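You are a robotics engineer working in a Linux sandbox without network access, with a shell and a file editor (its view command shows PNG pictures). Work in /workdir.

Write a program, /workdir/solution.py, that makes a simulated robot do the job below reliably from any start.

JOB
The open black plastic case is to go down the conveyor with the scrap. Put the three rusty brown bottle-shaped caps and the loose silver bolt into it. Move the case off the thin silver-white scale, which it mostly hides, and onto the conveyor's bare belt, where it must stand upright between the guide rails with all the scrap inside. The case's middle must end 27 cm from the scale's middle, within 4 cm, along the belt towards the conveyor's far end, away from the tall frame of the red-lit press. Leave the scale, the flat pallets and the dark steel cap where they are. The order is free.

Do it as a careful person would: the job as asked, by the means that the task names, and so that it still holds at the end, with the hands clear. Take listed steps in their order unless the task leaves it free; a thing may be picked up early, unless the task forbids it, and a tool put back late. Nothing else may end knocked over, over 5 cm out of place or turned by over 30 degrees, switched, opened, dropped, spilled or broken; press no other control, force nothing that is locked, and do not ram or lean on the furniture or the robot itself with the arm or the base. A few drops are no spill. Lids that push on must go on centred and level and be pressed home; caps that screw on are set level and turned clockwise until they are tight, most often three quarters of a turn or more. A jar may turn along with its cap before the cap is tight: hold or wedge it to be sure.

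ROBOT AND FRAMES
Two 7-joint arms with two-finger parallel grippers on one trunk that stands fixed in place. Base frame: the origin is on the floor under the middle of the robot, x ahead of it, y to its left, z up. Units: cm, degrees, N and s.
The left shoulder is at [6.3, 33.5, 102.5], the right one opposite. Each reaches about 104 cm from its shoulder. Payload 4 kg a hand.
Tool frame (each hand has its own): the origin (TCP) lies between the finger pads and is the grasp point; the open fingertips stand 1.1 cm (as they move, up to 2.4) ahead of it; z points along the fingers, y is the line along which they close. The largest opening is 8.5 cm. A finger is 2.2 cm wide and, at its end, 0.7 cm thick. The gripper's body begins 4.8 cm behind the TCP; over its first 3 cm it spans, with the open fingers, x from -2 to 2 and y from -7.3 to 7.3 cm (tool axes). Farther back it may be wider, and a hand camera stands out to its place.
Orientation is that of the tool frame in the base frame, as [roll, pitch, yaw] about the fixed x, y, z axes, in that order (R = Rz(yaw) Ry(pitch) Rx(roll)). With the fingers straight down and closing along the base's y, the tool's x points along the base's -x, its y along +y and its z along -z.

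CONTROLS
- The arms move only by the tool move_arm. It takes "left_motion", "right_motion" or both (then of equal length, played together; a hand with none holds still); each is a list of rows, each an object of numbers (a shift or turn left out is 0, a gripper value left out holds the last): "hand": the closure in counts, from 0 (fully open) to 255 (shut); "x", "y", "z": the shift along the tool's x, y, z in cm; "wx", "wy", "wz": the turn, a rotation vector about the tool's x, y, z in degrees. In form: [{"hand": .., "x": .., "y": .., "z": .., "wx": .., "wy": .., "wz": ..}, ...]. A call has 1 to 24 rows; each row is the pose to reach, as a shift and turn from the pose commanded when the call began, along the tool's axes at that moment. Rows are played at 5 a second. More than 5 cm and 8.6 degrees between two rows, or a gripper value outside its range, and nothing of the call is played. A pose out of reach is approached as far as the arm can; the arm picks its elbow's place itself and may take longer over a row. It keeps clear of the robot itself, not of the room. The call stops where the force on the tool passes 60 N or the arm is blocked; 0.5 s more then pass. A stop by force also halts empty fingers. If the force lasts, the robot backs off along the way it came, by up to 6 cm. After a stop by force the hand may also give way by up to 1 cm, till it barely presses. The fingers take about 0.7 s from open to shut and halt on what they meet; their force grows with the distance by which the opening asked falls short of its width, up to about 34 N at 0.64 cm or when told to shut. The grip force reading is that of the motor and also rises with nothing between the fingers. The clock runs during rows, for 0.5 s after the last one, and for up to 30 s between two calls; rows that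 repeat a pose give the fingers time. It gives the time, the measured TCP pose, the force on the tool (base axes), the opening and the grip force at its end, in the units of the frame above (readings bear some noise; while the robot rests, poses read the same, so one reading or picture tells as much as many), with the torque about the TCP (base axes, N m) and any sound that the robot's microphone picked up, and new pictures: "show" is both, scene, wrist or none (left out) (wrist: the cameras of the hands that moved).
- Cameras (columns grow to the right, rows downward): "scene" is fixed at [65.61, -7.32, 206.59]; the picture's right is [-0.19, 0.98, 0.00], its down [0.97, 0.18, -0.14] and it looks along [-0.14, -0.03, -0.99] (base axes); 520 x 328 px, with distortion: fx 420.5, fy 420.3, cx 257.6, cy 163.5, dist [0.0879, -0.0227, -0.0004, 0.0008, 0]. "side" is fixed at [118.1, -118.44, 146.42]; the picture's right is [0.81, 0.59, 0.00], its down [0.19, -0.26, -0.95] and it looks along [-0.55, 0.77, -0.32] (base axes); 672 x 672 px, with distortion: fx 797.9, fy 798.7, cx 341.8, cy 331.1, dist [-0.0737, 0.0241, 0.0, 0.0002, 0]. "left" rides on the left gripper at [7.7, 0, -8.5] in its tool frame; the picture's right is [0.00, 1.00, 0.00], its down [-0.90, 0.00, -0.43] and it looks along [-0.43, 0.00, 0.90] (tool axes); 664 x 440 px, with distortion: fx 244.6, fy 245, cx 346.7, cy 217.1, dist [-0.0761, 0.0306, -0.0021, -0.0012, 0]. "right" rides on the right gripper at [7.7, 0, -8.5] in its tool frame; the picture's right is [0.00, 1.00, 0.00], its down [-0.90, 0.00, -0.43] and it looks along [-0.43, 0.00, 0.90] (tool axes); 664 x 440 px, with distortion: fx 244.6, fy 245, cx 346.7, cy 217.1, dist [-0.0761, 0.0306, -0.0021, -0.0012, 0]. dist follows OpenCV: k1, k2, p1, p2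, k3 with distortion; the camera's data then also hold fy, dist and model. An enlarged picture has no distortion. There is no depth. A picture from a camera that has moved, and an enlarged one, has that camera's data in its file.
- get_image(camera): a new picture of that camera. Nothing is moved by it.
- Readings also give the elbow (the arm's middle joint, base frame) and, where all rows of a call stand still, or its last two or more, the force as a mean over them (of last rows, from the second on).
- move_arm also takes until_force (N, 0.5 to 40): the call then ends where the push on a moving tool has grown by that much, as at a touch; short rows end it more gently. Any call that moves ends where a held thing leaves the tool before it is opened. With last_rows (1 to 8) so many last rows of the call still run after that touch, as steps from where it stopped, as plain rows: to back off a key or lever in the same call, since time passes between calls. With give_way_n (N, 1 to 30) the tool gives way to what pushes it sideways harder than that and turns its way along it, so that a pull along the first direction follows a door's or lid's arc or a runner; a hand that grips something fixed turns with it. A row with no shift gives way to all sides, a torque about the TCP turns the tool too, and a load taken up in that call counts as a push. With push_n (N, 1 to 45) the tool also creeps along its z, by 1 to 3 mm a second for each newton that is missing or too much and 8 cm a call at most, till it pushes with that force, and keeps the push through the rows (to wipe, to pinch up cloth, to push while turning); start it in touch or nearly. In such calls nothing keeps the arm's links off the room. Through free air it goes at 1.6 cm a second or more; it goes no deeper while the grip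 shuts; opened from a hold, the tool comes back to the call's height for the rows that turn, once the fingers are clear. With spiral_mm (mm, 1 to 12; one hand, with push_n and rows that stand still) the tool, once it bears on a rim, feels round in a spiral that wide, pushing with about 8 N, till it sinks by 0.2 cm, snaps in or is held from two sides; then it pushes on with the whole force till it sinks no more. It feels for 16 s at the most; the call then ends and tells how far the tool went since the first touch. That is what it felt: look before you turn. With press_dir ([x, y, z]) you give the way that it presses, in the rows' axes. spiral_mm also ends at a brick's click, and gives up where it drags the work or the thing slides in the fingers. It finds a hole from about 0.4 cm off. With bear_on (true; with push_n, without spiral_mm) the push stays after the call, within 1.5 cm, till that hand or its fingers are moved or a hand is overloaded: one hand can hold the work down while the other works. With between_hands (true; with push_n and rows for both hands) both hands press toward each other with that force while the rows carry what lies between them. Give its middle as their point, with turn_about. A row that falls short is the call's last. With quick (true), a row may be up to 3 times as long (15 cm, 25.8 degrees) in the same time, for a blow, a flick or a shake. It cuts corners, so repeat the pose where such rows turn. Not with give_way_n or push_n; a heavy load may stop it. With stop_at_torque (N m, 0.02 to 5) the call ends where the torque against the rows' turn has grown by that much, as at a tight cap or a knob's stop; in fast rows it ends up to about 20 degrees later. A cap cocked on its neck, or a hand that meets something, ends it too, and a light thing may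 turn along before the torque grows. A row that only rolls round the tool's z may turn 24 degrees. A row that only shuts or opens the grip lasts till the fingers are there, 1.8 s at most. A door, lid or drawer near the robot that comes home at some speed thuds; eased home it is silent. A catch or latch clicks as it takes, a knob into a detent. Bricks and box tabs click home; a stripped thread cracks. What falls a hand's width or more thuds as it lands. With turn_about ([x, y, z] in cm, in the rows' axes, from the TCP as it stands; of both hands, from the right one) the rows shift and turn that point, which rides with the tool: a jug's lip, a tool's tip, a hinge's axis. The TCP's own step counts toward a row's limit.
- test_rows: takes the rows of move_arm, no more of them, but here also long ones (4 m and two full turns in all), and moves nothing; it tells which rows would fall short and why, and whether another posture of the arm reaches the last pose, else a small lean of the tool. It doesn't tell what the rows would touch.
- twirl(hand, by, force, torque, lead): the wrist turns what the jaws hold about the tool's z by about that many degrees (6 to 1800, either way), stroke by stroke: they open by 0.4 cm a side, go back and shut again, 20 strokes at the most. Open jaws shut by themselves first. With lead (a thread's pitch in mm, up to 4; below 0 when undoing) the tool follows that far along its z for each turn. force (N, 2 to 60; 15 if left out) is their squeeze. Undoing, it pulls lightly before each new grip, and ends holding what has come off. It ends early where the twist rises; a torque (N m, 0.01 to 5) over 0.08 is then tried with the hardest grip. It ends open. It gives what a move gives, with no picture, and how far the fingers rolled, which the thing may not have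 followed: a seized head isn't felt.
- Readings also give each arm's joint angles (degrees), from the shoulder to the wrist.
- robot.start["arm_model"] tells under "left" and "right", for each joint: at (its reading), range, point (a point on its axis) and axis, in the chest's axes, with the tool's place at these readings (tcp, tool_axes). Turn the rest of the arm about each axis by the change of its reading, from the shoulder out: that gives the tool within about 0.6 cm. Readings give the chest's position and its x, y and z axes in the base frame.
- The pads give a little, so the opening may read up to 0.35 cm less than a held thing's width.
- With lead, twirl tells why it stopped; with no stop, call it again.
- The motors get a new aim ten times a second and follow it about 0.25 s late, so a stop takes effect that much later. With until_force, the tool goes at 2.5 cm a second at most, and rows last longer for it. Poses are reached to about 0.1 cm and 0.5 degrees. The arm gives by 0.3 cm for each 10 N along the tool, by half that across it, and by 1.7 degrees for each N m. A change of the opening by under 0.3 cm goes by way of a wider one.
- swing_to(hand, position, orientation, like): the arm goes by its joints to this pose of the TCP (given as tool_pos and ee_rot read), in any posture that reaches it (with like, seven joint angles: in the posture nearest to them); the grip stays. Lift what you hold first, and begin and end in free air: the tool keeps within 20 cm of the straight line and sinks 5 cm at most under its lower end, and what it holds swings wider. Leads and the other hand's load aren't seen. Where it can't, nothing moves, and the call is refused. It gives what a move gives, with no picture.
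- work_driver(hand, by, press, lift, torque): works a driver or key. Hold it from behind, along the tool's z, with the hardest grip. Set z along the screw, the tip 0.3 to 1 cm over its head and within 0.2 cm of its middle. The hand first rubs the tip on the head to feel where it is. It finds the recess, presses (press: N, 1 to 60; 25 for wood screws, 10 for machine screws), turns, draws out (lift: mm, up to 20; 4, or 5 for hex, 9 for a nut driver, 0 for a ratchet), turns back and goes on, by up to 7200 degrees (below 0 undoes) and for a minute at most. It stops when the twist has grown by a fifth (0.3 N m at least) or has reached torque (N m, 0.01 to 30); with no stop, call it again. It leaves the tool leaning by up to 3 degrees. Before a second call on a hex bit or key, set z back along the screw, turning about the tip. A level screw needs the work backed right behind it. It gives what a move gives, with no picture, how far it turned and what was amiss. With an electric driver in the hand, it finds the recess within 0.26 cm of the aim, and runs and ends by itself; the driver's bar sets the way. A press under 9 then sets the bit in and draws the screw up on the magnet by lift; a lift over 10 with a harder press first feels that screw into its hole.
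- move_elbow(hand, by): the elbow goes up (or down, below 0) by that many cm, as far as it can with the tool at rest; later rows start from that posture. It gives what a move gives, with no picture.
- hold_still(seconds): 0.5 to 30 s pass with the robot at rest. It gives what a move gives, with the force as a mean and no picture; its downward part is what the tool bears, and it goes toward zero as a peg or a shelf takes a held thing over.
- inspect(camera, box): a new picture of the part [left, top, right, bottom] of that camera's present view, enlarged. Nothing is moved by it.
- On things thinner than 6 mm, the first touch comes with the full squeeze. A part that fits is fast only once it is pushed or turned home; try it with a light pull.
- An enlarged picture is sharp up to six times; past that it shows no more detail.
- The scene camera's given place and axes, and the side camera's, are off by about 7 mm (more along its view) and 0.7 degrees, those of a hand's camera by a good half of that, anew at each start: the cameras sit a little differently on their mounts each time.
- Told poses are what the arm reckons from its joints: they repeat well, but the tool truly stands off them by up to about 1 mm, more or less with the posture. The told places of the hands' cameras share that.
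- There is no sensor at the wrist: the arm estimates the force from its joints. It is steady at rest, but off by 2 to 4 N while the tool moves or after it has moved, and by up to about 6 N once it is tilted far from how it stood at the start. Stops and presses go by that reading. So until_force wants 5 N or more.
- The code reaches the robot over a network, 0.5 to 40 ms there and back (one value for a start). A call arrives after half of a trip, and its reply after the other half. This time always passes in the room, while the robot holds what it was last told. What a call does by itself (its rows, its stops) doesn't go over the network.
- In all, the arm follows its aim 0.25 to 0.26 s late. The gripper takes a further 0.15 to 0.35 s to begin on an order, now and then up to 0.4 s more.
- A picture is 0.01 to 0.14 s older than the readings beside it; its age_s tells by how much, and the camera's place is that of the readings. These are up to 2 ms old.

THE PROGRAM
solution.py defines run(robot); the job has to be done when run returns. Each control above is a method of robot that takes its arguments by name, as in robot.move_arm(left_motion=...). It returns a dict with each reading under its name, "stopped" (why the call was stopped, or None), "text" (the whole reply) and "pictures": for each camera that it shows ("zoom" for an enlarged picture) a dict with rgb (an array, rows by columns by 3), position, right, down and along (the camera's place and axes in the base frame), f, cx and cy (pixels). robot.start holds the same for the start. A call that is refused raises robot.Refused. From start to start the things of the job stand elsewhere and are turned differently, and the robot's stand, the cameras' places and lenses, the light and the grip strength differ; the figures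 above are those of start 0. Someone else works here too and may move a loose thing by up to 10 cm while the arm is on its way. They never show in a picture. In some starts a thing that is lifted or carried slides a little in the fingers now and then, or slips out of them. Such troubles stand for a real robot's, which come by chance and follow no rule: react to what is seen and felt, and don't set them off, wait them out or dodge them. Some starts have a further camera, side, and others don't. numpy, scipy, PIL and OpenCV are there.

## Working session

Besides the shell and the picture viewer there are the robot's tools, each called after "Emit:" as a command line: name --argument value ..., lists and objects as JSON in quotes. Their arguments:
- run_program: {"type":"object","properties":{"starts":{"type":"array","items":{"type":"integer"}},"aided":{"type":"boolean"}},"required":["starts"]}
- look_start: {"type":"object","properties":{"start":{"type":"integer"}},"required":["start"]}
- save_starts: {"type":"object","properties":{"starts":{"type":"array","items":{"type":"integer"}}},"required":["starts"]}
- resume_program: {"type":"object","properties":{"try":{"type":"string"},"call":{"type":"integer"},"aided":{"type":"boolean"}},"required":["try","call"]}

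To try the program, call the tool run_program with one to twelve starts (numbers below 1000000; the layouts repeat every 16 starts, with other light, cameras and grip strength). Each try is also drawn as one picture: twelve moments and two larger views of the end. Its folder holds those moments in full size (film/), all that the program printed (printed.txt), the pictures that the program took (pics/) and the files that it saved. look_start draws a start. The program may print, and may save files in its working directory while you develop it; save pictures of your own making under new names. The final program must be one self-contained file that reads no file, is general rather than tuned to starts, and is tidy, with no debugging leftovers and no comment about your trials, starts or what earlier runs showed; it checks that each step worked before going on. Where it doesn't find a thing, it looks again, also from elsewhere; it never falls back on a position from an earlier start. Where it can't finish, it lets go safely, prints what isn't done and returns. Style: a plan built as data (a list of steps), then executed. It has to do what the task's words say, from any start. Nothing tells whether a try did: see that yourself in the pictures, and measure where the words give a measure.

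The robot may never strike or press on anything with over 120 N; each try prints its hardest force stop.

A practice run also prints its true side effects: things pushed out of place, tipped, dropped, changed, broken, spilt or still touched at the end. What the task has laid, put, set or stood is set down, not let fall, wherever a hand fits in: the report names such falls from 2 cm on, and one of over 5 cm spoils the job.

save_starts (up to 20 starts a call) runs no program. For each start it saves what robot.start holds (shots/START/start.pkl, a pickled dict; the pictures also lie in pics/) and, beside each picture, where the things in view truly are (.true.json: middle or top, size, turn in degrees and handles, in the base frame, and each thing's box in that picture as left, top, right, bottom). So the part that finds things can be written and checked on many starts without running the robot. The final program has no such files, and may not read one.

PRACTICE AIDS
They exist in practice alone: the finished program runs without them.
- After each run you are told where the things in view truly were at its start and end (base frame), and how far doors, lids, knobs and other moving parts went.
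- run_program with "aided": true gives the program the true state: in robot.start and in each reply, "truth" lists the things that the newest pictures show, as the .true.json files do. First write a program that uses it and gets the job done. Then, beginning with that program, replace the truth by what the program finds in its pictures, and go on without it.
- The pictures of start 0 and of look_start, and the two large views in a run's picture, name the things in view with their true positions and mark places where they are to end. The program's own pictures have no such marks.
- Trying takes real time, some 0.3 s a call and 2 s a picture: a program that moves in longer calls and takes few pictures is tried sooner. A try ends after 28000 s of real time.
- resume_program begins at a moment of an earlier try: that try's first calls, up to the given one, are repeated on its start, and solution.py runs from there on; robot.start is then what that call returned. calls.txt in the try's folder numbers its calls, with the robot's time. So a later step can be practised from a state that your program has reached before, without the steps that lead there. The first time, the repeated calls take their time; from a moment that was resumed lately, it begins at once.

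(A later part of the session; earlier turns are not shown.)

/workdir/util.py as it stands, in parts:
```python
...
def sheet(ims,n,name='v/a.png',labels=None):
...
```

Emit:
run_program --starts '[208,209,210,211,212,213,214,215,216,217,218,219]'

```text
start 208: the program ran to its end; ended at 295 s after 124 calls; force stops 0; side effects: none; picture: runs/021_start208/film.png
truly, at the start (base frame, cm): rusty cap middle [59.9, -37.0, 87.4], turned -58.0 degrees; left reject bin middle [68.3, -19.9, 92.1], turned 0.0 degrees; rusty cap middle [62.8, 40.3, 89.4], turned 75.0 degrees; rusty cap middle [68.8, 24.5, 87.4], turned -128.0 degrees; bolt middle [59.4, 31.9, 84.4], turned 164.0 degrees; side conveyor middle [56.9, 3.7, 45.2], turned 0.0 degrees
truly, at the end (base frame, cm): rusty cap middle [71.8, 14.5, 87.8], turned -133.0 degrees; left reject bin middle [66.9, 9.2, 90.2], turned 1.0 degrees; rusty cap middle [71.3, 5.3, 87.8], turned 30.0 degrees; rusty cap middle [63.7, 16.3, 87.8], turned -69.0 degrees; bolt middle [64.1, 7.1, 84.8], turned 151.0 degrees; side conveyor middle [56.9, 3.7, 45.2], turned 0.0 degrees; stock steel cap middle [61.3, 61.0, 89.4], turned 0.0 degrees; conveyor pallet middle [69.1, -51.2, 86.2], turned 1.0 degrees; conveyor pallet middle [67.2, 41.9, 86.2], turned 1.0 degrees; conveyor pallet middle [66.8, 60.5, 86.2], turned 1.0 degrees; conveyor pallet middle [69.5, -69.9, 86.2], turned 1.0 degrees; conveyor pallet middle [66.4, 79.2, 86.2], turned 1.0 degrees
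truly, parts that move: parts scale tare button slides from 0 (shut) to 2 (open) mm: 1.9 at the start, -0 to 2 on the way, -0 at the end
Done: the case stands at its goal with all the scrap in it.

start 209: the program ran to its end; ended at 285 s after 124 calls; force stops 0; side effects: none; picture: runs/021_start209/film.png
truly, at the start (base frame, cm): rusty cap middle [62.9, -36.6, 87.4], turned -61.0 degrees; left reject bin middle [65.5, -20.3, 92.1], turned 0.0 degrees; rusty cap middle [60.6, 45.5, 89.4], turned 156.0 degrees; rusty cap middle [64.1, 26.1, 87.4], turned -177.0 degrees; bolt middle [60.0, 5.8, 84.4], turned -164.0 degrees; side conveyor middle [56.9, -1.3, 45.2], turned 0.0 degrees
truly, at the end (base frame, cm): rusty cap middle [63.9, 14.8, 87.8], turned 29.0 degrees; left reject bin middle [64.8, 9.0, 90.2], turned 1.0 degrees; rusty cap middle [71.8, 12.0, 87.8], turned -159.0 degrees; rusty cap middle [67.0, 3.8, 87.8], turned -147.0 degrees; bolt middle [61.9, 5.9, 84.8], turned -135.0 degrees; side conveyor middle [56.9, -1.3, 45.2], turned 0.0 degrees; stock steel cap middle [58.5, 60.7, 89.4], turned 0.0 degrees; conveyor pallet middle [66.3, -51.6, 86.2], turned 1.0 degrees; conveyor pallet middle [64.4, 41.6, 86.2], turned 1.0 degrees; conveyor pallet middle [64.0, 60.2, 86.2], turned 1.0 degrees; conveyor pallet middle [66.7, -70.2, 86.2], turned 1.0 degrees; conveyor pallet middle [63.6, 78.8, 86.2], turned 1.0 degrees
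truly, parts that move: parts scale tare button slides from 0 (shut) to 2 (open) mm: 1.9 at the start, -0 to 2 on the way, -0 at the end
Done: the case stands at its goal with all the scrap in it.

start 210: the program ran to its end; ended at 335 s after 148 calls; force stops 0; side effects: none; picture: runs/021_start210/film.png
truly, at the start (base frame, cm): rusty cap middle [57.9, -39.5, 87.4], turned -14.0 degrees; left reject bin middle [65.5, -21.8, 92.1], turned 0.0 degrees; rusty cap middle [72.8, 38.9, 89.4], turned 6.0 degrees; rusty cap middle [65.0, 14.0, 87.4], turned -171.0 degrees; bolt middle [59.4, 25.2, 84.4], turned 167.0 degrees; side conveyor middle [56.9, -1.3, 45.2], turned 0.0 degrees
truly, at the end (base frame, cm): rusty cap middle [67.8, 7.5, 87.8], turned -4.0 degrees; left reject bin middle [65.0, 7.5, 90.2], turned 1.0 degrees; rusty cap middle [71.9, 10.6, 87.8], turned 2.0 degrees; rusty cap middle [60.9, 13.3, 87.8], turned -79.0 degrees; bolt middle [61.9, 4.4, 84.6], turned -137.0 degrees; side conveyor middle [56.9, -1.3, 45.2], turned 0.0 degrees; stock steel cap middle [58.5, 59.1, 89.4], turned 0.0 degrees; conveyor pallet middle [66.3, -53.1, 86.2], turned 1.0 degrees; conveyor pallet middle [64.4, 40.0, 86.2], turned 1.0 degrees; conveyor pallet middle [64.0, 58.6, 86.2], turned 1.0 degrees; conveyor pallet middle [66.7, -71.8, 86.2], turned 1.0 degrees; conveyor pallet middle [63.6, 77.3, 86.2], turned 1.0 degrees; parts scale middle [65.5, -18.9, 84.4], turned 180.0 degrees
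truly, parts that move: parts scale tare button slides from 0 (shut) to 2 (open) mm: 1.9 at the start, -0 to 2 on the way, -0 at the end
Looking again: stopped in row 9 (right hand): the held thing left the tool; the commanded pose is now the measured one
Done: the case stands at its goal with all the scrap in it.

start 211: the program ran to its end; ended at 312 s after 139 calls; force stops 0; side effects: none; picture: runs/021_start211/film.png
truly, at the start (base frame, cm): rusty cap middle [58.6, -35.8, 87.4], turned -162.0 degrees; left reject bin middle [65.5, -16.4, 92.1], turned 0.0 degrees; rusty cap middle [72.5, 46.5, 89.4], turned -105.0 degrees; rusty cap middle [74.3, 13.2, 87.4], turned 42.0 degrees; bolt middle [53.6, -2.1, 84.4], turned -92.0 degrees; side conveyor middle [56.9, 3.7, 45.2], turned 0.0 degrees; parts scale middle [65.5, -13.5, 84.4], turned 180.0 degrees
truly, at the end (base frame, cm): rusty cap middle [64.0, 12.8, 87.8], turned -146.0 degrees; left reject bin middle [64.9, 12.9, 90.2], turned 1.0 degrees; rusty cap middle [71.9, 16.0, 87.8], turned -135.0 degrees; rusty cap middle [61.9, 19.9, 87.8], turned 117.0 degrees; bolt middle [59.9, 10.6, 84.8], turned -63.0 degrees; side conveyor middle [56.9, 3.7, 45.2], turned 0.0 degrees; stock steel cap middle [58.5, 64.5, 89.4], turned 0.0 degrees; conveyor pallet middle [64.4, 45.4, 86.2], turned 1.0 degrees; conveyor pallet middle [66.3, -47.7, 86.2], turned 1.0 degrees; conveyor pallet middle [64.0, 64.0, 86.2], turned 1.0 degrees; conveyor pallet middle [66.7, -66.4, 86.2], turned 1.0 degrees
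truly, parts that move: parts scale tare button slides from 0 (shut) to 2 (open) mm: 1.9 at the start, -0 to 2 on the way, -0 at the end
Done: the case stands at its goal with all the scrap in it.

start 212: the program ran to its end; ended at 306 s after 126 calls; force stops 0; side effects: none; picture: runs/021_start212/film.png
truly, at the start (base frame, cm): rusty cap middle [72.7, -40.9, 87.4], turned 42.0 degrees; left reject bin middle [65.5, -22.6, 92.1], turned 0.0 degrees; rusty cap middle [66.0, 35.0, 89.4], turned 10.0 degrees; rusty cap middle [68.6, -3.4, 87.4], turned 81.0 degrees; bolt middle [67.1, 9.9, 84.4], turned 128.0 degrees; side conveyor middle [56.9, -1.3, 45.2], turned 0.0 degrees; parts scale middle [65.5, -19.7, 84.4], turned 180.0 degrees
truly, at the end (base frame, cm): rusty cap middle [68.2, 7.1, 87.8], turned 26.0 degrees; left reject bin middle [65.2, 7.0, 90.2], turned 1.0 degrees; rusty cap middle [72.3, 10.0, 87.8], turned 102.0 degrees; rusty cap middle [61.1, 12.9, 87.8], turned -115.0 degrees; bolt middle [66.3, 1.9, 84.8], turned 120.0 degrees; side conveyor middle [56.9, -1.3, 45.2], turned 0.0 degrees; stock steel cap middle [58.5, 58.3, 89.4], turned 0.0 degrees; conveyor pallet middle [66.3, -53.9, 86.2], turned 1.0 degrees; conveyor pallet middle [64.0, 57.8, 86.2], turned 1.0 degrees; conveyor pallet middle [64.4, 39.2, 86.2], turned 1.0 degrees; conveyor pallet middle [66.7, -72.6, 86.2], turned 1.0 degrees; conveyor pallet middle [63.6, 76.5, 86.2], turned 1.0 degrees; parts scale middle [65.5, -19.7, 84.4], turned 180.0 degrees
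truly, parts that move: parts scale tare button slides from 0 (shut) to 2 (open) mm: 1.9 at the start, -0 to 2 on the way, -0 at the end
Done: the case stands at its goal with all the scrap in it.

start 213: the program ran to its end; ended at 269 s after 121 calls; force stops 0; side effects: none; picture: runs/021_start213/film.png
truly, at the start (base frame, cm): rusty cap middle [57.9, -50.5, 87.4], turned -131.0 degrees; left reject bin middle [65.5, -33.3, 92.1], turned 0.0 degrees; rusty cap middle [57.4, 26.8, 89.4], turned -78.0 degrees; rusty cap middle [69.4, 2.9, 87.4], turned -96.0 degrees; bolt middle [56.0, -6.5, 84.4], turned 147.0 degrees; side conveyor middle [56.9, -6.3, 45.2], turned 0.0 degrees
truly, at the end (base frame, cm): rusty cap middle [59.9, -4.9, 87.8], turned -173.0 degrees; left reject bin middle [65.2, -3.9, 90.2], turned 1.0 degrees; rusty cap middle [68.4, 0.0, 87.8], turned -33.0 degrees; rusty cap middle [64.6, -8.1, 87.8], turned -153.0 degrees; bolt middle [61.2, 1.9, 84.8], turned 136.0 degrees; side conveyor middle [56.9, -6.3, 45.2], turned 0.0 degrees; stock steel cap middle [58.5, 47.7, 89.4], turned 0.0 degrees; conveyor pallet middle [64.0, 47.2, 86.2], turned 1.0 degrees; conveyor pallet middle [63.6, 65.8, 86.2], turned 1.0 degrees; conveyor pallet middle [66.3, -64.6, 86.2], turned 1.0 degrees; parts scale middle [65.5, -30.4, 84.4], turned 180.0 degrees; conveyor pallet middle [64.4, 28.5, 86.2], turned 1.0 degrees; parts scale tare button middle [60.0, -21.8, 85.4], slid to -0.0 (shut 0.0, open 0.2)
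truly, parts that move: parts scale tare button slides from 0 (shut) to 2 (open) mm: 1.9 at the start, -0 to 2 on the way, -0 at the end
Done: the case stands at its goal with all the scrap in it.

start 214: the program ran to its end; ended at 279 s after 123 calls; force stops 0; side effects: none; picture: runs/021_start214/film.png
truly, at the start (base frame, cm): rusty cap middle [76.0, -42.3, 87.4], turned 29.0 degrees; left reject bin middle [70.5, -23.3, 92.1], turned 0.0 degrees; rusty cap middle [70.0, 34.2, 89.4], turned 176.0 degrees; rusty cap middle [77.7, 22.4, 87.4], turned -102.0 degrees; bolt middle [62.0, 7.1, 84.4], turned 77.0 degrees; side conveyor middle [61.9, -1.3, 45.2], turned 0.0 degrees
truly, at the end (base frame, cm): rusty cap middle [72.3, 12.1, 87.8], turned 138.0 degrees; left reject bin middle [69.7, 6.1, 90.2], turned 1.0 degrees; rusty cap middle [67.7, 3.9, 87.8], turned -165.0 degrees; rusty cap middle [74.7, 3.0, 87.8], turned -72.0 degrees; bolt middle [66.7, 11.2, 84.8], turned 46.0 degrees; side conveyor middle [61.9, -1.3, 45.2], turned 0.0 degrees; stock steel cap middle [63.5, 57.7, 89.4], turned 0.0 degrees; conveyor pallet middle [69.0, 57.2, 86.2], turned 1.0 degrees; conveyor pallet middle [71.3, -54.6, 86.2], turned 1.0 degrees; conveyor pallet middle [69.4, 38.6, 86.2], turned 1.0 degrees; conveyor pallet middle [71.7, -73.2, 86.2], turned 1.0 degrees; conveyor pallet middle [68.6, 75.8, 86.2], turned 1.0 degrees; parts scale middle [70.5, -20.4, 84.4], turned 180.0 degrees
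truly, parts that move: parts scale tare button slides from 0 (shut) to 2 (open) mm: 1.9 at the start, -0 to 2 on the way, -0 at the end
Done: the case stands at its goal with all the scrap in it.

start 215: the program ran to its end; ended at 281 s after 121 calls; force stops 0; side effects: none; picture: runs/021_start215/film.png
truly, at the start (base frame, cm): rusty cap middle [58.6, -50.4, 87.4], turned -75.0 degrees; left reject bin middle [65.5, -31.0, 92.1], turned 0.0 degrees; rusty cap middle [72.4, 30.8, 89.4], turned -46.0 degrees; rusty cap middle [72.9, -11.1, 87.4], turned 56.0 degrees; bolt middle [59.5, 16.8, 84.4], turned -68.0 degrees; side conveyor middle [56.9, -11.3, 45.2], turned 0.0 degrees
truly, at the end (base frame, cm): rusty cap middle [69.0, 4.2, 87.8], turned -45.0 degrees; left reject bin middle [65.0, -1.8, 90.2], turned 1.0 degrees; rusty cap middle [69.2, -5.7, 87.8], turned -106.0 degrees; rusty cap middle [62.1, -2.8, 87.8], turned 130.0 degrees; bolt middle [62.4, 4.9, 84.8], turned -46.0 degrees; side conveyor middle [56.9, -11.3, 45.2], turned 0.0 degrees; stock steel cap middle [58.5, 49.9, 89.4], turned 0.0 degrees; conveyor pallet middle [64.0, 49.4, 86.2], turned 1.0 degrees; conveyor pallet middle [66.3, -62.3, 86.2], turned 1.0 degrees; conveyor pallet middle [64.4, 30.8, 86.2], turned 1.0 degrees; conveyor pallet middle [63.6, 68.1, 86.2], turned 1.0 degrees; parts scale middle [65.5, -28.1, 84.4], turned 180.0 degrees; parts scale tare button middle [60.0, -19.5, 85.4], slid to -0.0 (shut 0.0, open 0.2)
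truly, parts that move: parts scale tare button slides from 0 (shut) to 2 (open) mm: 1.9 at the start, -0 to 2 on the way, -0 at the end
Done: the case stands at its goal with all the scrap in it.

start 216: the program ran to its end; ended at 260 s after 118 calls; force stops 0; side effects: none; picture: runs/021_start216/film.png
truly, at the start (base frame, cm): rusty cap middle [82.7, 25.4, 87.4], turned 8.0 degrees; left reject bin middle [61.2, 31.4, 92.1], turned 45.0 degrees; rusty cap middle [19.7, 76.6, 89.4], turned -56.0 degrees; rusty cap middle [44.6, 62.6, 87.4], turned 47.0 degrees; bolt middle [53.5, 52.4, 84.4], turned -154.0 degrees; side conveyor middle [41.1, 39.3, 45.2], turned 45.0 degrees; parts scale middle [59.2, 33.4, 84.4], turned -135.0 degrees
truly, at the end (base frame, cm): rusty cap middle [34.3, 55.5, 87.8], turned 128.0 degrees; left reject bin middle [40.0, 51.4, 90.2], turned 46.0 degrees; rusty cap middle [39.4, 47.8, 87.8], turned -56.0 degrees; rusty cap middle [43.4, 57.7, 87.8], turned 47.0 degrees; bolt middle [38.6, 56.8, 84.8], turned 90.0 degrees; side conveyor middle [41.1, 39.3, 45.2], turned 45.0 degrees; parts scale tare button middle [49.2, 35.6, 85.4], slid to -0.0 (shut 0.0, open 0.2); parts scale middle [59.2, 33.4, 84.4], turned -135.0 degrees
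truly, parts that move: parts scale tare button slides from 0 (shut) to 2 (open) mm: 1.9 at the start, -0 to 2 on the way, -0 at the end
Done: the case stands at its goal with all the scrap in it.

start 217: the program ran to its end; ended at 277 s after 124 calls; force stops 0; side effects: none; picture: runs/021_start217/film.png
truly, at the start (base frame, cm): rusty cap middle [73.5, -47.0, 87.4], turned 170.0 degrees; left reject bin middle [65.5, -27.2, 92.1], turned 0.0 degrees; rusty cap middle [67.0, 36.7, 89.4], turned -83.0 degrees; rusty cap middle [69.9, 7.2, 87.4], turned 113.0 degrees; bolt middle [58.0, -2.7, 84.4], turned 47.0 degrees; side conveyor middle [56.9, -6.3, 45.2], turned 0.0 degrees
truly, at the end (base frame, cm): rusty cap middle [68.1, 2.0, 87.8], turned 171.0 degrees; left reject bin middle [65.2, 2.2, 90.2], turned 1.0 degrees; rusty cap middle [68.9, 8.4, 87.8], turned -83.0 degrees; rusty cap middle [61.1, 7.9, 87.8], turned -142.0 degrees; bolt middle [61.5, -1.9, 84.8], turned 46.0 degrees; side conveyor middle [56.9, -6.3, 45.2], turned 0.0 degrees; stock steel cap middle [58.5, 53.8, 89.4], turned 0.0 degrees; conveyor pallet middle [64.0, 53.3, 86.2], turned 1.0 degrees; conveyor pallet middle [66.3, -58.5, 86.2], turned 1.0 degrees; conveyor pallet middle [64.4, 34.6, 86.2], turned 1.0 degrees; conveyor pallet middle [63.6, 71.9, 86.2], turned 1.0 degrees; parts scale middle [65.5, -24.3, 84.4], turned 180.0 degrees; conveyor pallet middle [66.7, -77.1, 86.2], turned 1.0 degrees
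truly, parts that move: parts scale tare button slides from 0 (shut) to 2 (open) mm: 1.9 at the start, -0 to 2 on the way, -0 at the end
Done: the case stands at its goal with all the scrap in it.

start 218: the program ran to its end; ended at 267 s after 121 calls; force stops 0; side effects: none; picture: runs/021_start218/film.png
truly, at the start (base frame, cm): rusty cap middle [62.5, -42.9, 87.4], turned 57.0 degrees; left reject bin middle [65.5, -26.5, 92.1], turned 0.0 degrees; rusty cap middle [71.7, 38.5, 89.4], turned -14.0 degrees; rusty cap middle [66.0, -5.1, 87.4], turned 112.0 degrees; bolt middle [56.9, 8.5, 84.4], turned -109.0 degrees; side conveyor middle [56.9, -6.3, 45.2], turned 0.0 degrees
truly, at the end (base frame, cm): rusty cap middle [67.9, 8.1, 87.8], turned 28.0 degrees; left reject bin middle [65.0, 3.0, 90.2], turned 1.0 degrees; rusty cap middle [69.2, -1.1, 87.8], turned -29.0 degrees; rusty cap middle [61.9, 7.0, 87.8], turned 112.0 degrees; bolt middle [61.0, -0.1, 84.8], turned -135.0 degrees; side conveyor middle [56.9, -6.3, 45.2], turned 0.0 degrees; stock steel cap middle [58.5, 54.4, 89.4], turned 0.0 degrees; conveyor pallet middle [64.0, 53.9, 86.2], turned 1.0 degrees; conveyor pallet middle [66.3, -57.9, 86.2], turned 1.0 degrees; conveyor pallet middle [64.4, 35.3, 86.2], turned 1.0 degrees; conveyor pallet middle [63.6, 72.6, 86.2], turned 1.0 degrees; parts scale middle [65.5, -23.6, 84.4], turned 180.0 degrees; conveyor pallet middle [66.7, -76.5, 86.2], turned 1.0 degrees
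truly, parts that move: parts scale tare button slides from 0 (shut) to 2 (open) mm: 1.9 at the start, -0 to 2 on the way, -0 at the end
Done: the case stands at its goal with all the scrap in it.

start 219: the program ran to its end; ended at 288 s after 121 calls; force stops 0; side effects: none; picture: runs/021_start219/film.png
truly, at the start (base frame, cm): rusty cap middle [59.7, -45.9, 87.4], turned -90.0 degrees; left reject bin middle [67.8, -24.9, 92.1], turned 0.0 degrees; rusty cap middle [59.5, 34.8, 89.4], turned 53.0 degrees; rusty cap middle [55.6, 14.3, 87.4], turned -19.0 degrees; bolt middle [74.1, 10.1, 84.4], turned 88.0 degrees; side conveyor middle [56.9, -1.3, 45.2], turned 0.0 degrees
truly, at the end (base frame, cm): rusty cap middle [70.9, 0.2, 87.8], turned 0.0 degrees; left reject bin middle [66.7, 4.5, 90.2], turned 1.0 degrees; rusty cap middle [69.7, 9.4, 87.8], turned 113.0 degrees; rusty cap middle [64.8, 2.3, 87.8], turned -79.0 degrees; bolt middle [63.6, 11.4, 84.8], turned 115.0 degrees; side conveyor middle [56.9, -1.3, 45.2], turned 0.0 degrees; stock steel cap middle [60.7, 56.0, 89.4], turned 0.0 degrees; conveyor pallet middle [66.2, 55.5, 86.2], turned 1.0 degrees; conveyor pallet middle [68.6, -56.2, 86.2], turned 1.0 degrees; conveyor pallet middle [66.6, 36.9, 86.2], turned 1.0 degrees; conveyor pallet middle [65.9, 74.2, 86.2], turned 1.0 degrees; conveyor pallet middle [69.0, -74.9, 86.2], turned 1.0 degrees; parts scale middle [67.8, -22.0, 84.4], turned 180.0 degrees
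truly, parts that move: parts scale tare button slides from 0 (shut) to 2 (open) mm: 1.9 at the start, -0 to 2 on the way, -0 at the end
Done: the case stands at its goal with all the scrap in it.
```

Emit:
run_program --starts '[220,221,222,223,5004,5005,5006,5007,71000,71008,71010,71011]'

```text
start 220: the program ran to its end; ended at 291 s after 123 calls; force stops 0; side effects: none; picture: runs/022_start220/film.png
truly, at the start (base frame, cm): rusty cap middle [57.9, -35.9, 87.4], turned 82.0 degrees; left reject bin middle [68.4, -19.9, 92.1], turned 0.0 degrees; rusty cap middle [59.3, 41.9, 89.4], turned 123.0 degrees; rusty cap middle [68.2, 23.7, 87.4], turned 5.0 degrees; bolt middle [66.3, 11.4, 84.4], turned -176.0 degrees; side conveyor middle [56.9, 3.7, 45.2], turned 0.0 degrees
truly, at the end (base frame, cm): rusty cap middle [72.2, 9.1, 87.8], turned -98.0 degrees; left reject bin middle [67.1, 9.5, 90.2], turned 1.0 degrees; rusty cap middle [65.2, 7.2, 87.8], turned 152.0 degrees; rusty cap middle [67.1, 16.4, 87.8], turned 21.0 degrees; bolt middle [63.0, 14.4, 84.8], turned -61.0 degrees; side conveyor middle [56.9, 3.7, 45.2], turned 0.0 degrees; stock steel cap middle [61.4, 61.0, 89.4], turned 0.0 degrees; conveyor pallet middle [67.3, 41.9, 86.2], turned 1.0 degrees; conveyor pallet middle [69.3, -51.2, 86.2], turned 1.0 degrees; conveyor pallet middle [66.9, 60.5, 86.2], turned 1.0 degrees; conveyor pallet middle [69.7, -69.9, 86.2], turned 1.0 degrees; conveyor pallet middle [66.5, 79.2, 86.2], turned 1.0 degrees
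truly, parts that move: parts scale tare button slides from 0 (shut) to 2 (open) mm: 1.9 at the start, -0 to 2 on the way, -0 at the end
Done: the case stands at its goal with all the scrap in it.

start 221: the program ran to its end; ended at 274 s after 122 calls; force stops 0; side effects: none; picture: runs/022_start221/film.png
truly, at the start (base frame, cm): rusty cap middle [60.5, -50.4, 87.4], turned 167.0 degrees; left reject bin middle [65.5, -31.9, 92.1], turned 0.0 degrees; rusty cap middle [68.9, 33.6, 89.4], turned -61.0 degrees; rusty cap middle [57.9, -3.9, 87.4], turned 95.0 degrees; bolt middle [73.4, -3.0, 84.4], turned 100.0 degrees; side conveyor middle [56.9, -11.3, 45.2], turned 0.0 degrees; parts scale middle [65.5, -29.0, 84.4], turned 180.0 degrees
truly, at the end (base frame, cm): rusty cap middle [69.4, -6.6, 87.8], turned 167.0 degrees; left reject bin middle [65.2, -2.6, 90.2], turned 1.0 degrees; rusty cap middle [68.2, 2.2, 87.8], turned -91.0 degrees; rusty cap middle [62.3, -5.0, 87.8], turned 140.0 degrees; bolt middle [62.2, 4.5, 84.8], turned 133.0 degrees; side conveyor middle [56.9, -11.3, 45.2], turned 0.0 degrees; stock steel cap middle [58.5, 49.1, 89.4], turned 0.0 degrees; conveyor pallet middle [64.0, 48.6, 86.2], turned 1.0 degrees; conveyor pallet middle [66.3, -63.2, 86.2], turned 1.0 degrees; conveyor pallet middle [63.6, 67.2, 86.2], turned 1.0 degrees; conveyor pallet middle [64.4, 29.9, 86.2], turned 1.0 degrees; parts scale middle [65.5, -29.0, 84.4], turned 180.0 degrees; parts scale tare button middle [60.0, -20.4, 85.4], slid to -0.0 (shut 0.0, open 0.2)
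truly, parts that move: parts scale tare button slides from 0 (shut) to 2 (open) mm: 1.9 at the start, -0 to 2 on the way, -0 at the end
Done: the case stands at its goal with all the scrap in it.

start 222: the program ran to its end; ended at 286 s after 125 calls; force stops 0; side effects: none; picture: runs/022_start222/film.png
truly, at the start (base frame, cm): rusty cap middle [69.4, -45.4, 87.4], turned -91.0 degrees; left reject bin middle [65.5, -29.4, 92.1], turned 0.0 degrees; rusty cap middle [71.8, 32.4, 89.4], turned 64.0 degrees; rusty cap middle [57.6, -2.3, 87.4], turned -162.0 degrees; bolt middle [61.2, -7.3, 84.4], turned 10.0 degrees; side conveyor middle [56.9, -1.3, 45.2], turned 0.0 degrees
truly, at the end (base frame, cm): rusty cap middle [69.0, 6.0, 87.8], turned -121.0 degrees; left reject bin middle [65.2, -0.1, 90.2], turned 1.0 degrees; rusty cap middle [69.5, -4.2, 87.8], turned -27.0 degrees; rusty cap middle [61.3, 5.7, 87.8], turned -162.0 degrees; bolt middle [62.6, -3.2, 84.8], turned 46.0 degrees; side conveyor middle [56.9, -1.3, 45.2], turned 0.0 degrees; stock steel cap middle [58.5, 51.6, 89.4], turned 0.0 degrees; conveyor pallet middle [64.0, 51.1, 86.2], turned 1.0 degrees; conveyor pallet middle [66.3, -60.7, 86.2], turned 1.0 degrees; conveyor pallet middle [64.4, 32.4, 86.2], turned 1.0 degrees; conveyor pallet middle [63.6, 69.7, 86.2], turned 1.0 degrees; parts scale middle [65.5, -26.5, 84.4], turned 180.0 degrees; parts scale tare button middle [60.0, -17.9, 85.4], slid to -0.0 (shut 0.0, open 0.2); conveyor pallet middle [66.7, -79.3, 86.2], turned 1.0 degrees
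truly, parts that move: parts scale tare button slides from 0 (shut) to 2 (open) mm: 1.9 at the start, -0 to 2 on the way, -0 at the end
Done: the case stands at its goal with all the scrap in it.

start 223: the program ran to its end; ended at 273 s after 120 calls; force stops 0; side effects: none; picture: runs/022_start223/film.png
truly, at the start (base frame, cm): rusty cap middle [57.3, -48.7, 87.4], turned 72.0 degrees; left reject bin middle [65.5, -28.7, 92.1], turned 0.0 degrees; rusty cap middle [59.8, 36.2, 89.4], turned 59.0 degrees; rusty cap middle [57.1, 1.7, 87.4], turned 83.0 degrees; bolt middle [60.3, 19.1, 84.4], turned 57.0 degrees; side conveyor middle [56.9, -1.3, 45.2], turned 0.0 degrees; parts scale middle [65.5, -25.8, 84.4], turned 180.0 degrees
truly, at the end (base frame, cm): rusty cap middle [65.2, 6.7, 87.8], turned 117.0 degrees; left reject bin middle [65.2, 0.6, 90.2], turned 1.0 degrees; rusty cap middle [69.4, -3.3, 87.8], turned 64.0 degrees; rusty cap middle [62.3, -1.5, 87.8], turned 68.0 degrees; bolt middle [61.1, 5.5, 84.8], turned 120.0 degrees; side conveyor middle [56.9, -1.3, 45.2], turned 0.0 degrees; stock steel cap middle [58.5, 52.2, 89.4], turned 0.0 degrees; conveyor pallet middle [64.0, 51.7, 86.2], turned 1.0 degrees; conveyor pallet middle [66.3, -60.1, 86.2], turned 1.0 degrees; conveyor pallet middle [64.4, 33.1, 86.2], turned 1.0 degrees; conveyor pallet middle [63.6, 70.3, 86.2], turned 1.0 degrees; parts scale middle [65.5, -25.8, 84.4], turned 180.0 degrees; parts scale tare button middle [60.0, -17.2, 85.4], slid to -0.0 (shut 0.0, open 0.2); conveyor pallet middle [66.7, -78.7, 86.2], turned 1.0 degrees
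truly, parts that move: parts scale tare button slides from 0 (shut) to 2 (open) mm: 1.9 at the start, -0 to 2 on the way, -0 at the end
Done: the case stands at its goal with all the scrap in it.

start 5004: the program ran to its end; ended at 301 s after 125 calls; force stops 0; side effects: none; picture: runs/022_start5004/film.png
truly, at the start (base frame, cm): rusty cap middle [57.9, -35.9, 87.4], turned 82.0 degrees; left reject bin middle [68.4, -19.9, 92.1], turned 0.0 degrees; rusty cap middle [59.3, 41.9, 89.4], turned 123.0 degrees; rusty cap middle [68.2, 23.7, 87.4], turned 5.0 degrees; bolt middle [66.3, 11.4, 84.4], turned -176.0 degrees; side conveyor middle [56.9, 3.7, 45.2], turned 0.0 degrees
truly, at the end (base frame, cm): rusty cap middle [71.7, 9.4, 87.8], turned -97.0 degrees; left reject bin middle [66.7, 9.4, 90.2], turned 1.0 degrees; rusty cap middle [64.8, 7.1, 87.8], turned 93.0 degrees; rusty cap middle [66.5, 16.3, 87.8], turned 22.0 degrees; bolt middle [62.5, 14.3, 84.8], turned -59.0 degrees; side conveyor middle [56.9, 3.7, 45.2], turned 0.0 degrees; stock steel cap middle [61.4, 61.0, 89.4], turned 0.0 degrees; conveyor pallet middle [67.3, 41.9, 86.2], turned 1.0 degrees; conveyor pallet middle [69.3, -51.2, 86.2], turned 1.0 degrees; conveyor pallet middle [66.9, 60.5, 86.2], turned 1.0 degrees; conveyor pallet middle [69.7, -69.9, 86.2], turned 1.0 degrees; conveyor pallet middle [66.5, 79.2, 86.2], turned 1.0 degrees
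truly, parts that move: parts scale tare button slides from 0 (shut) to 2 (open) mm: 1.9 at the start, -0 to 2 on the way, -0 at the end
Done: the case stands at its goal with all the scrap in it.

start 5005: the program ran to its end; ended at 271 s after 121 calls; force stops 0; side effects: none; picture: runs/022_start5005/film.png
truly, at the start (base frame, cm): rusty cap middle [60.5, -50.4, 87.4], turned 167.0 degrees; left reject bin middle [65.5, -31.9, 92.1], turned 0.0 degrees; rusty cap middle [68.9, 33.6, 89.4], turned -61.0 degrees; rusty cap middle [57.9, -3.9, 87.4], turned 95.0 degrees; bolt middle [73.4, -3.0, 84.4], turned 100.0 degrees; side conveyor middle [56.9, -11.3, 45.2], turned 0.0 degrees
truly, at the end (base frame, cm): rusty cap middle [69.4, -6.4, 87.8], turned 172.0 degrees; left reject bin middle [65.1, -2.5, 90.2], turned 1.0 degrees; rusty cap middle [68.3, 2.7, 87.8], turned -41.0 degrees; rusty cap middle [62.3, -4.8, 87.8], turned 151.0 degrees; bolt middle [61.9, 4.6, 84.8], turned 134.0 degrees; side conveyor middle [56.9, -11.3, 45.2], turned 0.0 degrees; stock steel cap middle [58.5, 49.1, 89.4], turned 0.0 degrees; conveyor pallet middle [64.0, 48.6, 86.2], turned 1.0 degrees; conveyor pallet middle [66.3, -63.2, 86.2], turned 1.0 degrees; conveyor pallet middle [63.6, 67.2, 86.2], turned 1.0 degrees; conveyor pallet middle [64.4, 29.9, 86.2], turned 1.0 degrees; parts scale middle [65.5, -29.0, 84.4], turned 180.0 degrees; parts scale tare button middle [60.0, -20.4, 85.4], slid to -0.0 (shut 0.0, open 0.2)
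truly, parts that move: parts scale tare button slides from 0 (shut) to 2 (open) mm: 1.9 at the start, -0 to 2 on the way, -0 at the end
Done: the case stands at its goal with all the scrap in it.

start 5006: the program ran to its end; ended at 273 s after 122 calls; force stops 0; side effects: none; picture: runs/022_start5006/film.png
truly, at the start (base frame, cm): rusty cap middle [69.4, -45.4, 87.4], turned -91.0 degrees; left reject bin middle [65.5, -29.4, 92.1], turned 0.0 degrees; rusty cap middle [71.8, 32.4, 89.4], turned 64.0 degrees; rusty cap middle [57.6, -2.3, 87.4], turned -162.0 degrees; bolt middle [61.2, -7.3, 84.4], turned 10.0 degrees; side conveyor middle [56.9, -1.3, 45.2], turned 0.0 degrees
truly, at the end (base frame, cm): rusty cap middle [68.2, -3.1, 87.8], turned -75.0 degrees; left reject bin middle [65.1, -0.1, 90.2], turned 1.0 degrees; rusty cap middle [69.2, 5.9, 87.8], turned 169.0 degrees; rusty cap middle [62.1, 3.8, 87.8], turned -178.0 degrees; bolt middle [60.6, -3.4, 84.8], turned 30.0 degrees; side conveyor middle [56.9, -1.3, 45.2], turned 0.0 degrees; stock steel cap middle [58.5, 51.6, 89.4], turned 0.0 degrees; conveyor pallet middle [64.0, 51.1, 86.2], turned 1.0 degrees; conveyor pallet middle [66.3, -60.7, 86.2], turned 1.0 degrees; conveyor pallet middle [64.4, 32.4, 86.2], turned 1.0 degrees; conveyor pallet middle [63.6, 69.7, 86.2], turned 1.0 degrees; parts scale middle [65.5, -26.5, 84.4], turned 180.0 degrees; parts scale tare button middle [60.0, -17.9, 85.4], slid to -0.0 (shut 0.0, open 0.2); conveyor pallet middle [66.7, -79.3, 86.2], turned 1.0 degrees
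truly, parts that move: parts scale tare button slides from 0 (shut) to 2 (open) mm: 1.9 at the start, -0 to 2 on the way, -0 at the end
Done: the case stands at its goal with all the scrap in it.

start 5007: the program ran to its end; ended at 274 s after 122 calls; force stops 0; side effects: none; picture: runs/022_start5007/film.png
truly, at the start (base frame, cm): rusty cap middle [57.3, -48.7, 87.4], turned 72.0 degrees; left reject bin middle [65.5, -28.7, 92.1], turned 0.0 degrees; rusty cap middle [59.8, 36.2, 89.4], turned 59.0 degrees; rusty cap middle [57.1, 1.7, 87.4], turned 83.0 degrees; bolt middle [60.3, 19.1, 84.4], turned 57.0 degrees; side conveyor middle [56.9, -1.3, 45.2], turned 0.0 degrees
truly, at the end (base frame, cm): rusty cap middle [65.1, 6.7, 87.8], turned 118.0 degrees; left reject bin middle [65.2, 0.8, 90.2], turned 1.0 degrees; rusty cap middle [69.6, -3.2, 87.8], turned 29.0 degrees; rusty cap middle [62.4, -1.4, 87.8], turned -25.0 degrees; bolt middle [61.1, 5.8, 84.8], turned 120.0 degrees; side conveyor middle [56.9, -1.3, 45.2], turned 0.0 degrees; stock steel cap middle [58.5, 52.2, 89.4], turned 0.0 degrees; conveyor pallet middle [64.0, 51.7, 86.2], turned 1.0 degrees; conveyor pallet middle [66.3, -60.1, 86.2], turned 1.0 degrees; conveyor pallet middle [64.4, 33.1, 86.2], turned 1.0 degrees; conveyor pallet middle [63.6, 70.3, 86.2], turned 1.0 degrees; parts scale middle [65.5, -25.8, 84.4], turned 180.0 degrees; parts scale tare button middle [60.0, -17.2, 85.4], slid to -0.0 (shut 0.0, open 0.2); conveyor pallet middle [66.7, -78.7, 86.2], turned 1.0 degrees
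truly, parts that move: parts scale tare button slides from 0 (shut) to 2 (open) mm: 1.9 at the start, -0 to 2 on the way, -0 at the end
Done: the case stands at its goal with all the scrap in it.

start 71000: the program ran to its end; ended at 299 s after 139 calls; force stops 0; side effects: none; picture: runs/022_start71000/film.png
truly, at the start (base frame, cm): rusty cap middle [82.7, 25.4, 87.4], turned 8.0 degrees; left reject bin middle [61.2, 31.4, 92.1], turned 45.0 degrees; rusty cap middle [19.7, 76.6, 89.4], turned -56.0 degrees; rusty cap middle [44.6, 62.6, 87.4], turned 47.0 degrees; bolt middle [53.5, 52.4, 84.4], turned -154.0 degrees; side conveyor middle [41.1, 39.3, 45.2], turned 45.0 degrees
truly, at the end (base frame, cm): rusty cap middle [41.6, 45.9, 87.8], turned -97.0 degrees; left reject bin middle [40.0, 51.6, 90.2], turned 46.0 degrees; rusty cap middle [36.4, 53.6, 87.8], turned -71.0 degrees; rusty cap middle [42.8, 58.7, 87.8], turned 47.0 degrees; bolt middle [43.6, 52.2, 84.8], turned 75.0 degrees; side conveyor middle [41.1, 39.3, 45.2], turned 45.0 degrees; parts scale tare button middle [49.2, 35.6, 85.4], slid to -0.0 (shut 0.0, open 0.2); parts scale middle [59.2, 33.4, 84.4], turned -135.0 degrees
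truly, parts that move: parts scale tare button slides from 0 (shut) to 2 (open) mm: 1.9 at the start, -0 to 2 on the way, -0 at the end
Looking again: the fingers didn't get hold of the bolt
Done: the case stands at its goal with all the scrap in it.

start 71008: the program ran to its end; ended at 569 s after 278 calls; force stops 0; side effects: none; picture: runs/022_start71008/film.png
truly, at the start (base frame, cm): rusty cap middle [59.9, -37.0, 87.4], turned -58.0 degrees; left reject bin middle [68.3, -19.9, 92.1], turned 0.0 degrees; rusty cap middle [62.8, 40.3, 89.4], turned 75.0 degrees; rusty cap middle [68.8, 24.5, 87.4], turned -128.0 degrees; bolt middle [59.4, 31.9, 84.4], turned 164.0 degrees; side conveyor middle [56.9, 3.7, 45.2], turned 0.0 degrees
truly, at the end (base frame, cm): rusty cap middle [71.6, 14.4, 87.8], turned 54.0 degrees; left reject bin middle [66.9, 9.5, 90.2], turned 1.0 degrees; rusty cap middle [70.9, 5.7, 87.8], turned -14.0 degrees; rusty cap middle [63.8, 16.3, 87.8], turned -38.0 degrees; bolt middle [63.9, 7.5, 84.8], turned 150.0 degrees; side conveyor middle [56.9, 3.7, 45.2], turned 0.0 degrees; stock steel cap middle [61.3, 61.0, 89.4], turned 0.0 degrees; conveyor pallet middle [67.2, 41.9, 86.2], turned 1.0 degrees; conveyor pallet middle [69.1, -51.2, 86.2], turned 1.0 degrees; conveyor pallet middle [66.8, 60.5, 86.2], turned 1.0 degrees; conveyor pallet middle [69.5, -69.9, 86.2], turned 1.0 degrees; conveyor pallet middle [66.4, 79.2, 86.2], turned 1.0 degrees
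truly, parts that move: parts scale tare button slides from 0 (shut) to 2 (open) mm: 1.9 at the start, -0 to 2 on the way, -0 at the end
Looking again: the cap isn't where it was seen
Looking again: the cap isn't to be seen in the case
Looking again: the cap isn't where it was seen
Looking again: the fingers didn't get hold of the cap
Looking again: the fingers didn't get hold of the cap
Looking again: the cap isn't to be seen in the case
Done: the case stands at its goal with all the scrap in it.

start 71010: the program ran to its end; ended at 283 s after 123 calls; force stops 0; side effects: none; picture: runs/022_start71010/film.png
truly, at the start (base frame, cm): rusty cap middle [57.9, -39.5, 87.4], turned -14.0 degrees; left reject bin middle [65.5, -21.8, 92.1], turned 0.0 degrees; rusty cap middle [72.8, 38.9, 89.4], turned 6.0 degrees; rusty cap middle [65.0, 14.0, 87.4], turned -171.0 degrees; bolt middle [59.4, 25.2, 84.4], turned 167.0 degrees; side conveyor middle [56.9, -1.3, 45.2], turned 0.0 degrees
truly, at the end (base frame, cm): rusty cap middle [68.0, 7.5, 87.8], turned 16.0 degrees; left reject bin middle [65.2, 7.6, 90.2], turned 1.0 degrees; rusty cap middle [72.2, 10.6, 87.8], turned -24.0 degrees; rusty cap middle [64.4, 3.4, 87.8], turned 114.0 degrees; bolt middle [63.2, 14.5, 84.8], turned -133.0 degrees; side conveyor middle [56.9, -1.3, 45.2], turned 0.0 degrees; stock steel cap middle [58.5, 59.1, 89.4], turned 0.0 degrees; conveyor pallet middle [66.3, -53.1, 86.2], turned 1.0 degrees; conveyor pallet middle [64.4, 40.0, 86.2], turned 1.0 degrees; conveyor pallet middle [64.0, 58.6, 86.2], turned 1.0 degrees; conveyor pallet middle [66.7, -71.8, 86.2], turned 1.0 degrees; conveyor pallet middle [63.6, 77.3, 86.2], turned 1.0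 degrees; parts scale middle [65.5, -18.9, 84.4], turned 180.0 degrees
truly, parts that move: parts scale tare button slides from 0 (shut) to 2 (open) mm: 1.9 at the start, -0 to 2 on the way, -0 at the end
Done: the case stands at its goal with all the scrap in it.

start 71011: the program ran to its end; ended at 318 s after 137 calls; force stops 0; side effects: none; picture: runs/022_start71011/film.png
truly, at the start (base frame, cm): rusty cap middle [58.6, -35.8, 87.4], turned -162.0 degrees; left reject bin middle [65.5, -16.4, 92.1], turned 0.0 degrees; rusty cap middle [72.5, 46.5, 89.4], turned -105.0 degrees; rusty cap middle [74.3, 13.2, 87.4], turned 42.0 degrees; bolt middle [53.6, -2.1, 84.4], turned -92.0 degrees; side conveyor middle [56.9, 3.7, 45.2], turned 0.0 degrees; parts scale middle [65.5, -13.5, 84.4], turned 180.0 degrees
truly, at the end (base frame, cm): rusty cap middle [63.7, 12.8, 87.8], turned -147.0 degrees; left reject bin middle [64.7, 12.9, 90.2], turned 1.0 degrees; rusty cap middle [71.7, 16.1, 87.8], turned -106.0 degrees; rusty cap middle [61.8, 19.5, 87.8], turned 116.0 degrees; bolt middle [59.7, 10.7, 84.8], turned -61.0 degrees; side conveyor middle [56.9, 3.7, 45.2], turned 0.0 degrees; stock steel cap middle [58.5, 64.5, 89.4], turned 0.0 degrees; conveyor pallet middle [64.4, 45.4, 86.2], turned 1.0 degrees; conveyor pallet middle [66.3, -47.7, 86.2], turned 1.0 degrees; conveyor pallet middle [64.0, 64.0, 86.2], turned 1.0 degrees; conveyor pallet middle [66.7, -66.4, 86.2], turned 1.0 degrees
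truly, parts that move: parts scale tare button slides from 0 (shut) to 2 (open) mm: 1.9 at the start, -0 to 2 on the way, -0 at the end
Done: the case stands at its goal with all the scrap in it.
```

View /workdir/runs/021_start210/film.png

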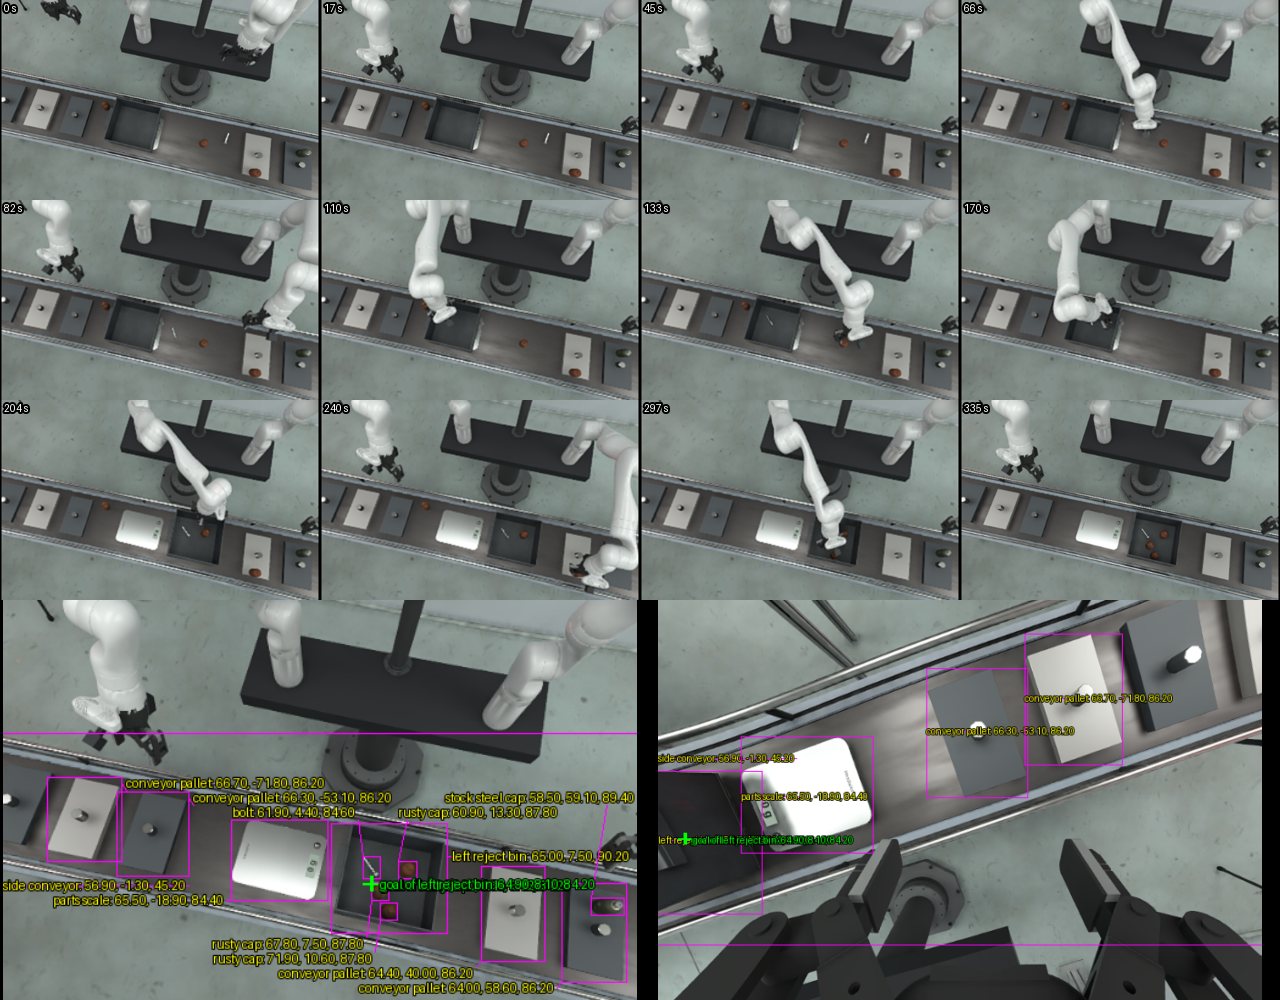

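```bash
cd /workdir && ls runs/022_start71008/pics | grep png | tr '\n' ' '; python3 - <<'E'
import glob,cv2
from util import sheet
F=[f for f in sorted(glob.glob('runs/022_start71008/pics/*.png')) if 'left' in f or 'right' in f]
F=F[4:12]
sheet([cv2.imread(f) for f in F],2,labels=[f.split('/')[-1] for f in F])
E
```

```text
000_left.png 000_right.png 000_scene.png 000_side.png 003_left.png 006_right.png 007_scene.png 010_right.png 012_right.png 015_right.png 019_left.png 021_left.png 024_left.png 026_left.png 029_left.png 033_right.png 035_right.png 039_right.png 043_right.png 050_right.png 052_right.png 055_right.png 059_left.png 061_left.png 064_left.png 066_left.png 068_left.png 072_right.png 074_right.png 078_right.png 082_right.png 089_right.png 099_right.png 101_right.png 103_right.png 105_right.png 109_left.png 111_left.png 114_left.png 116_left.png 118_left.png 122_right.png 124_right.png 126_right.png 128_right.png 131_right.png 134_left.png 136_left.png 139_left.png 142_right.png 156_left.png 158_left.png 163_left.png 166_left.png 168_left.png 170_left.png 175_left.png 180_left.png 189_left.png 192_left.png 195_left.png 201_left.png 210_left.png 213_right.png 216_right.png 223_left.png 226_right.png 229_left.png 232_right.png 235_right.png 239_right.png 249_left.png 252_right.png 255_left.png 258_right.png 261_right.png 264_right.png 275_left.png 278_right.png 281_left.png 284_right.png 287_right.png 290_right.png 296_right.png 306_right.png 309_left.png 312_right.png 316_left.png 319_right.png 
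```

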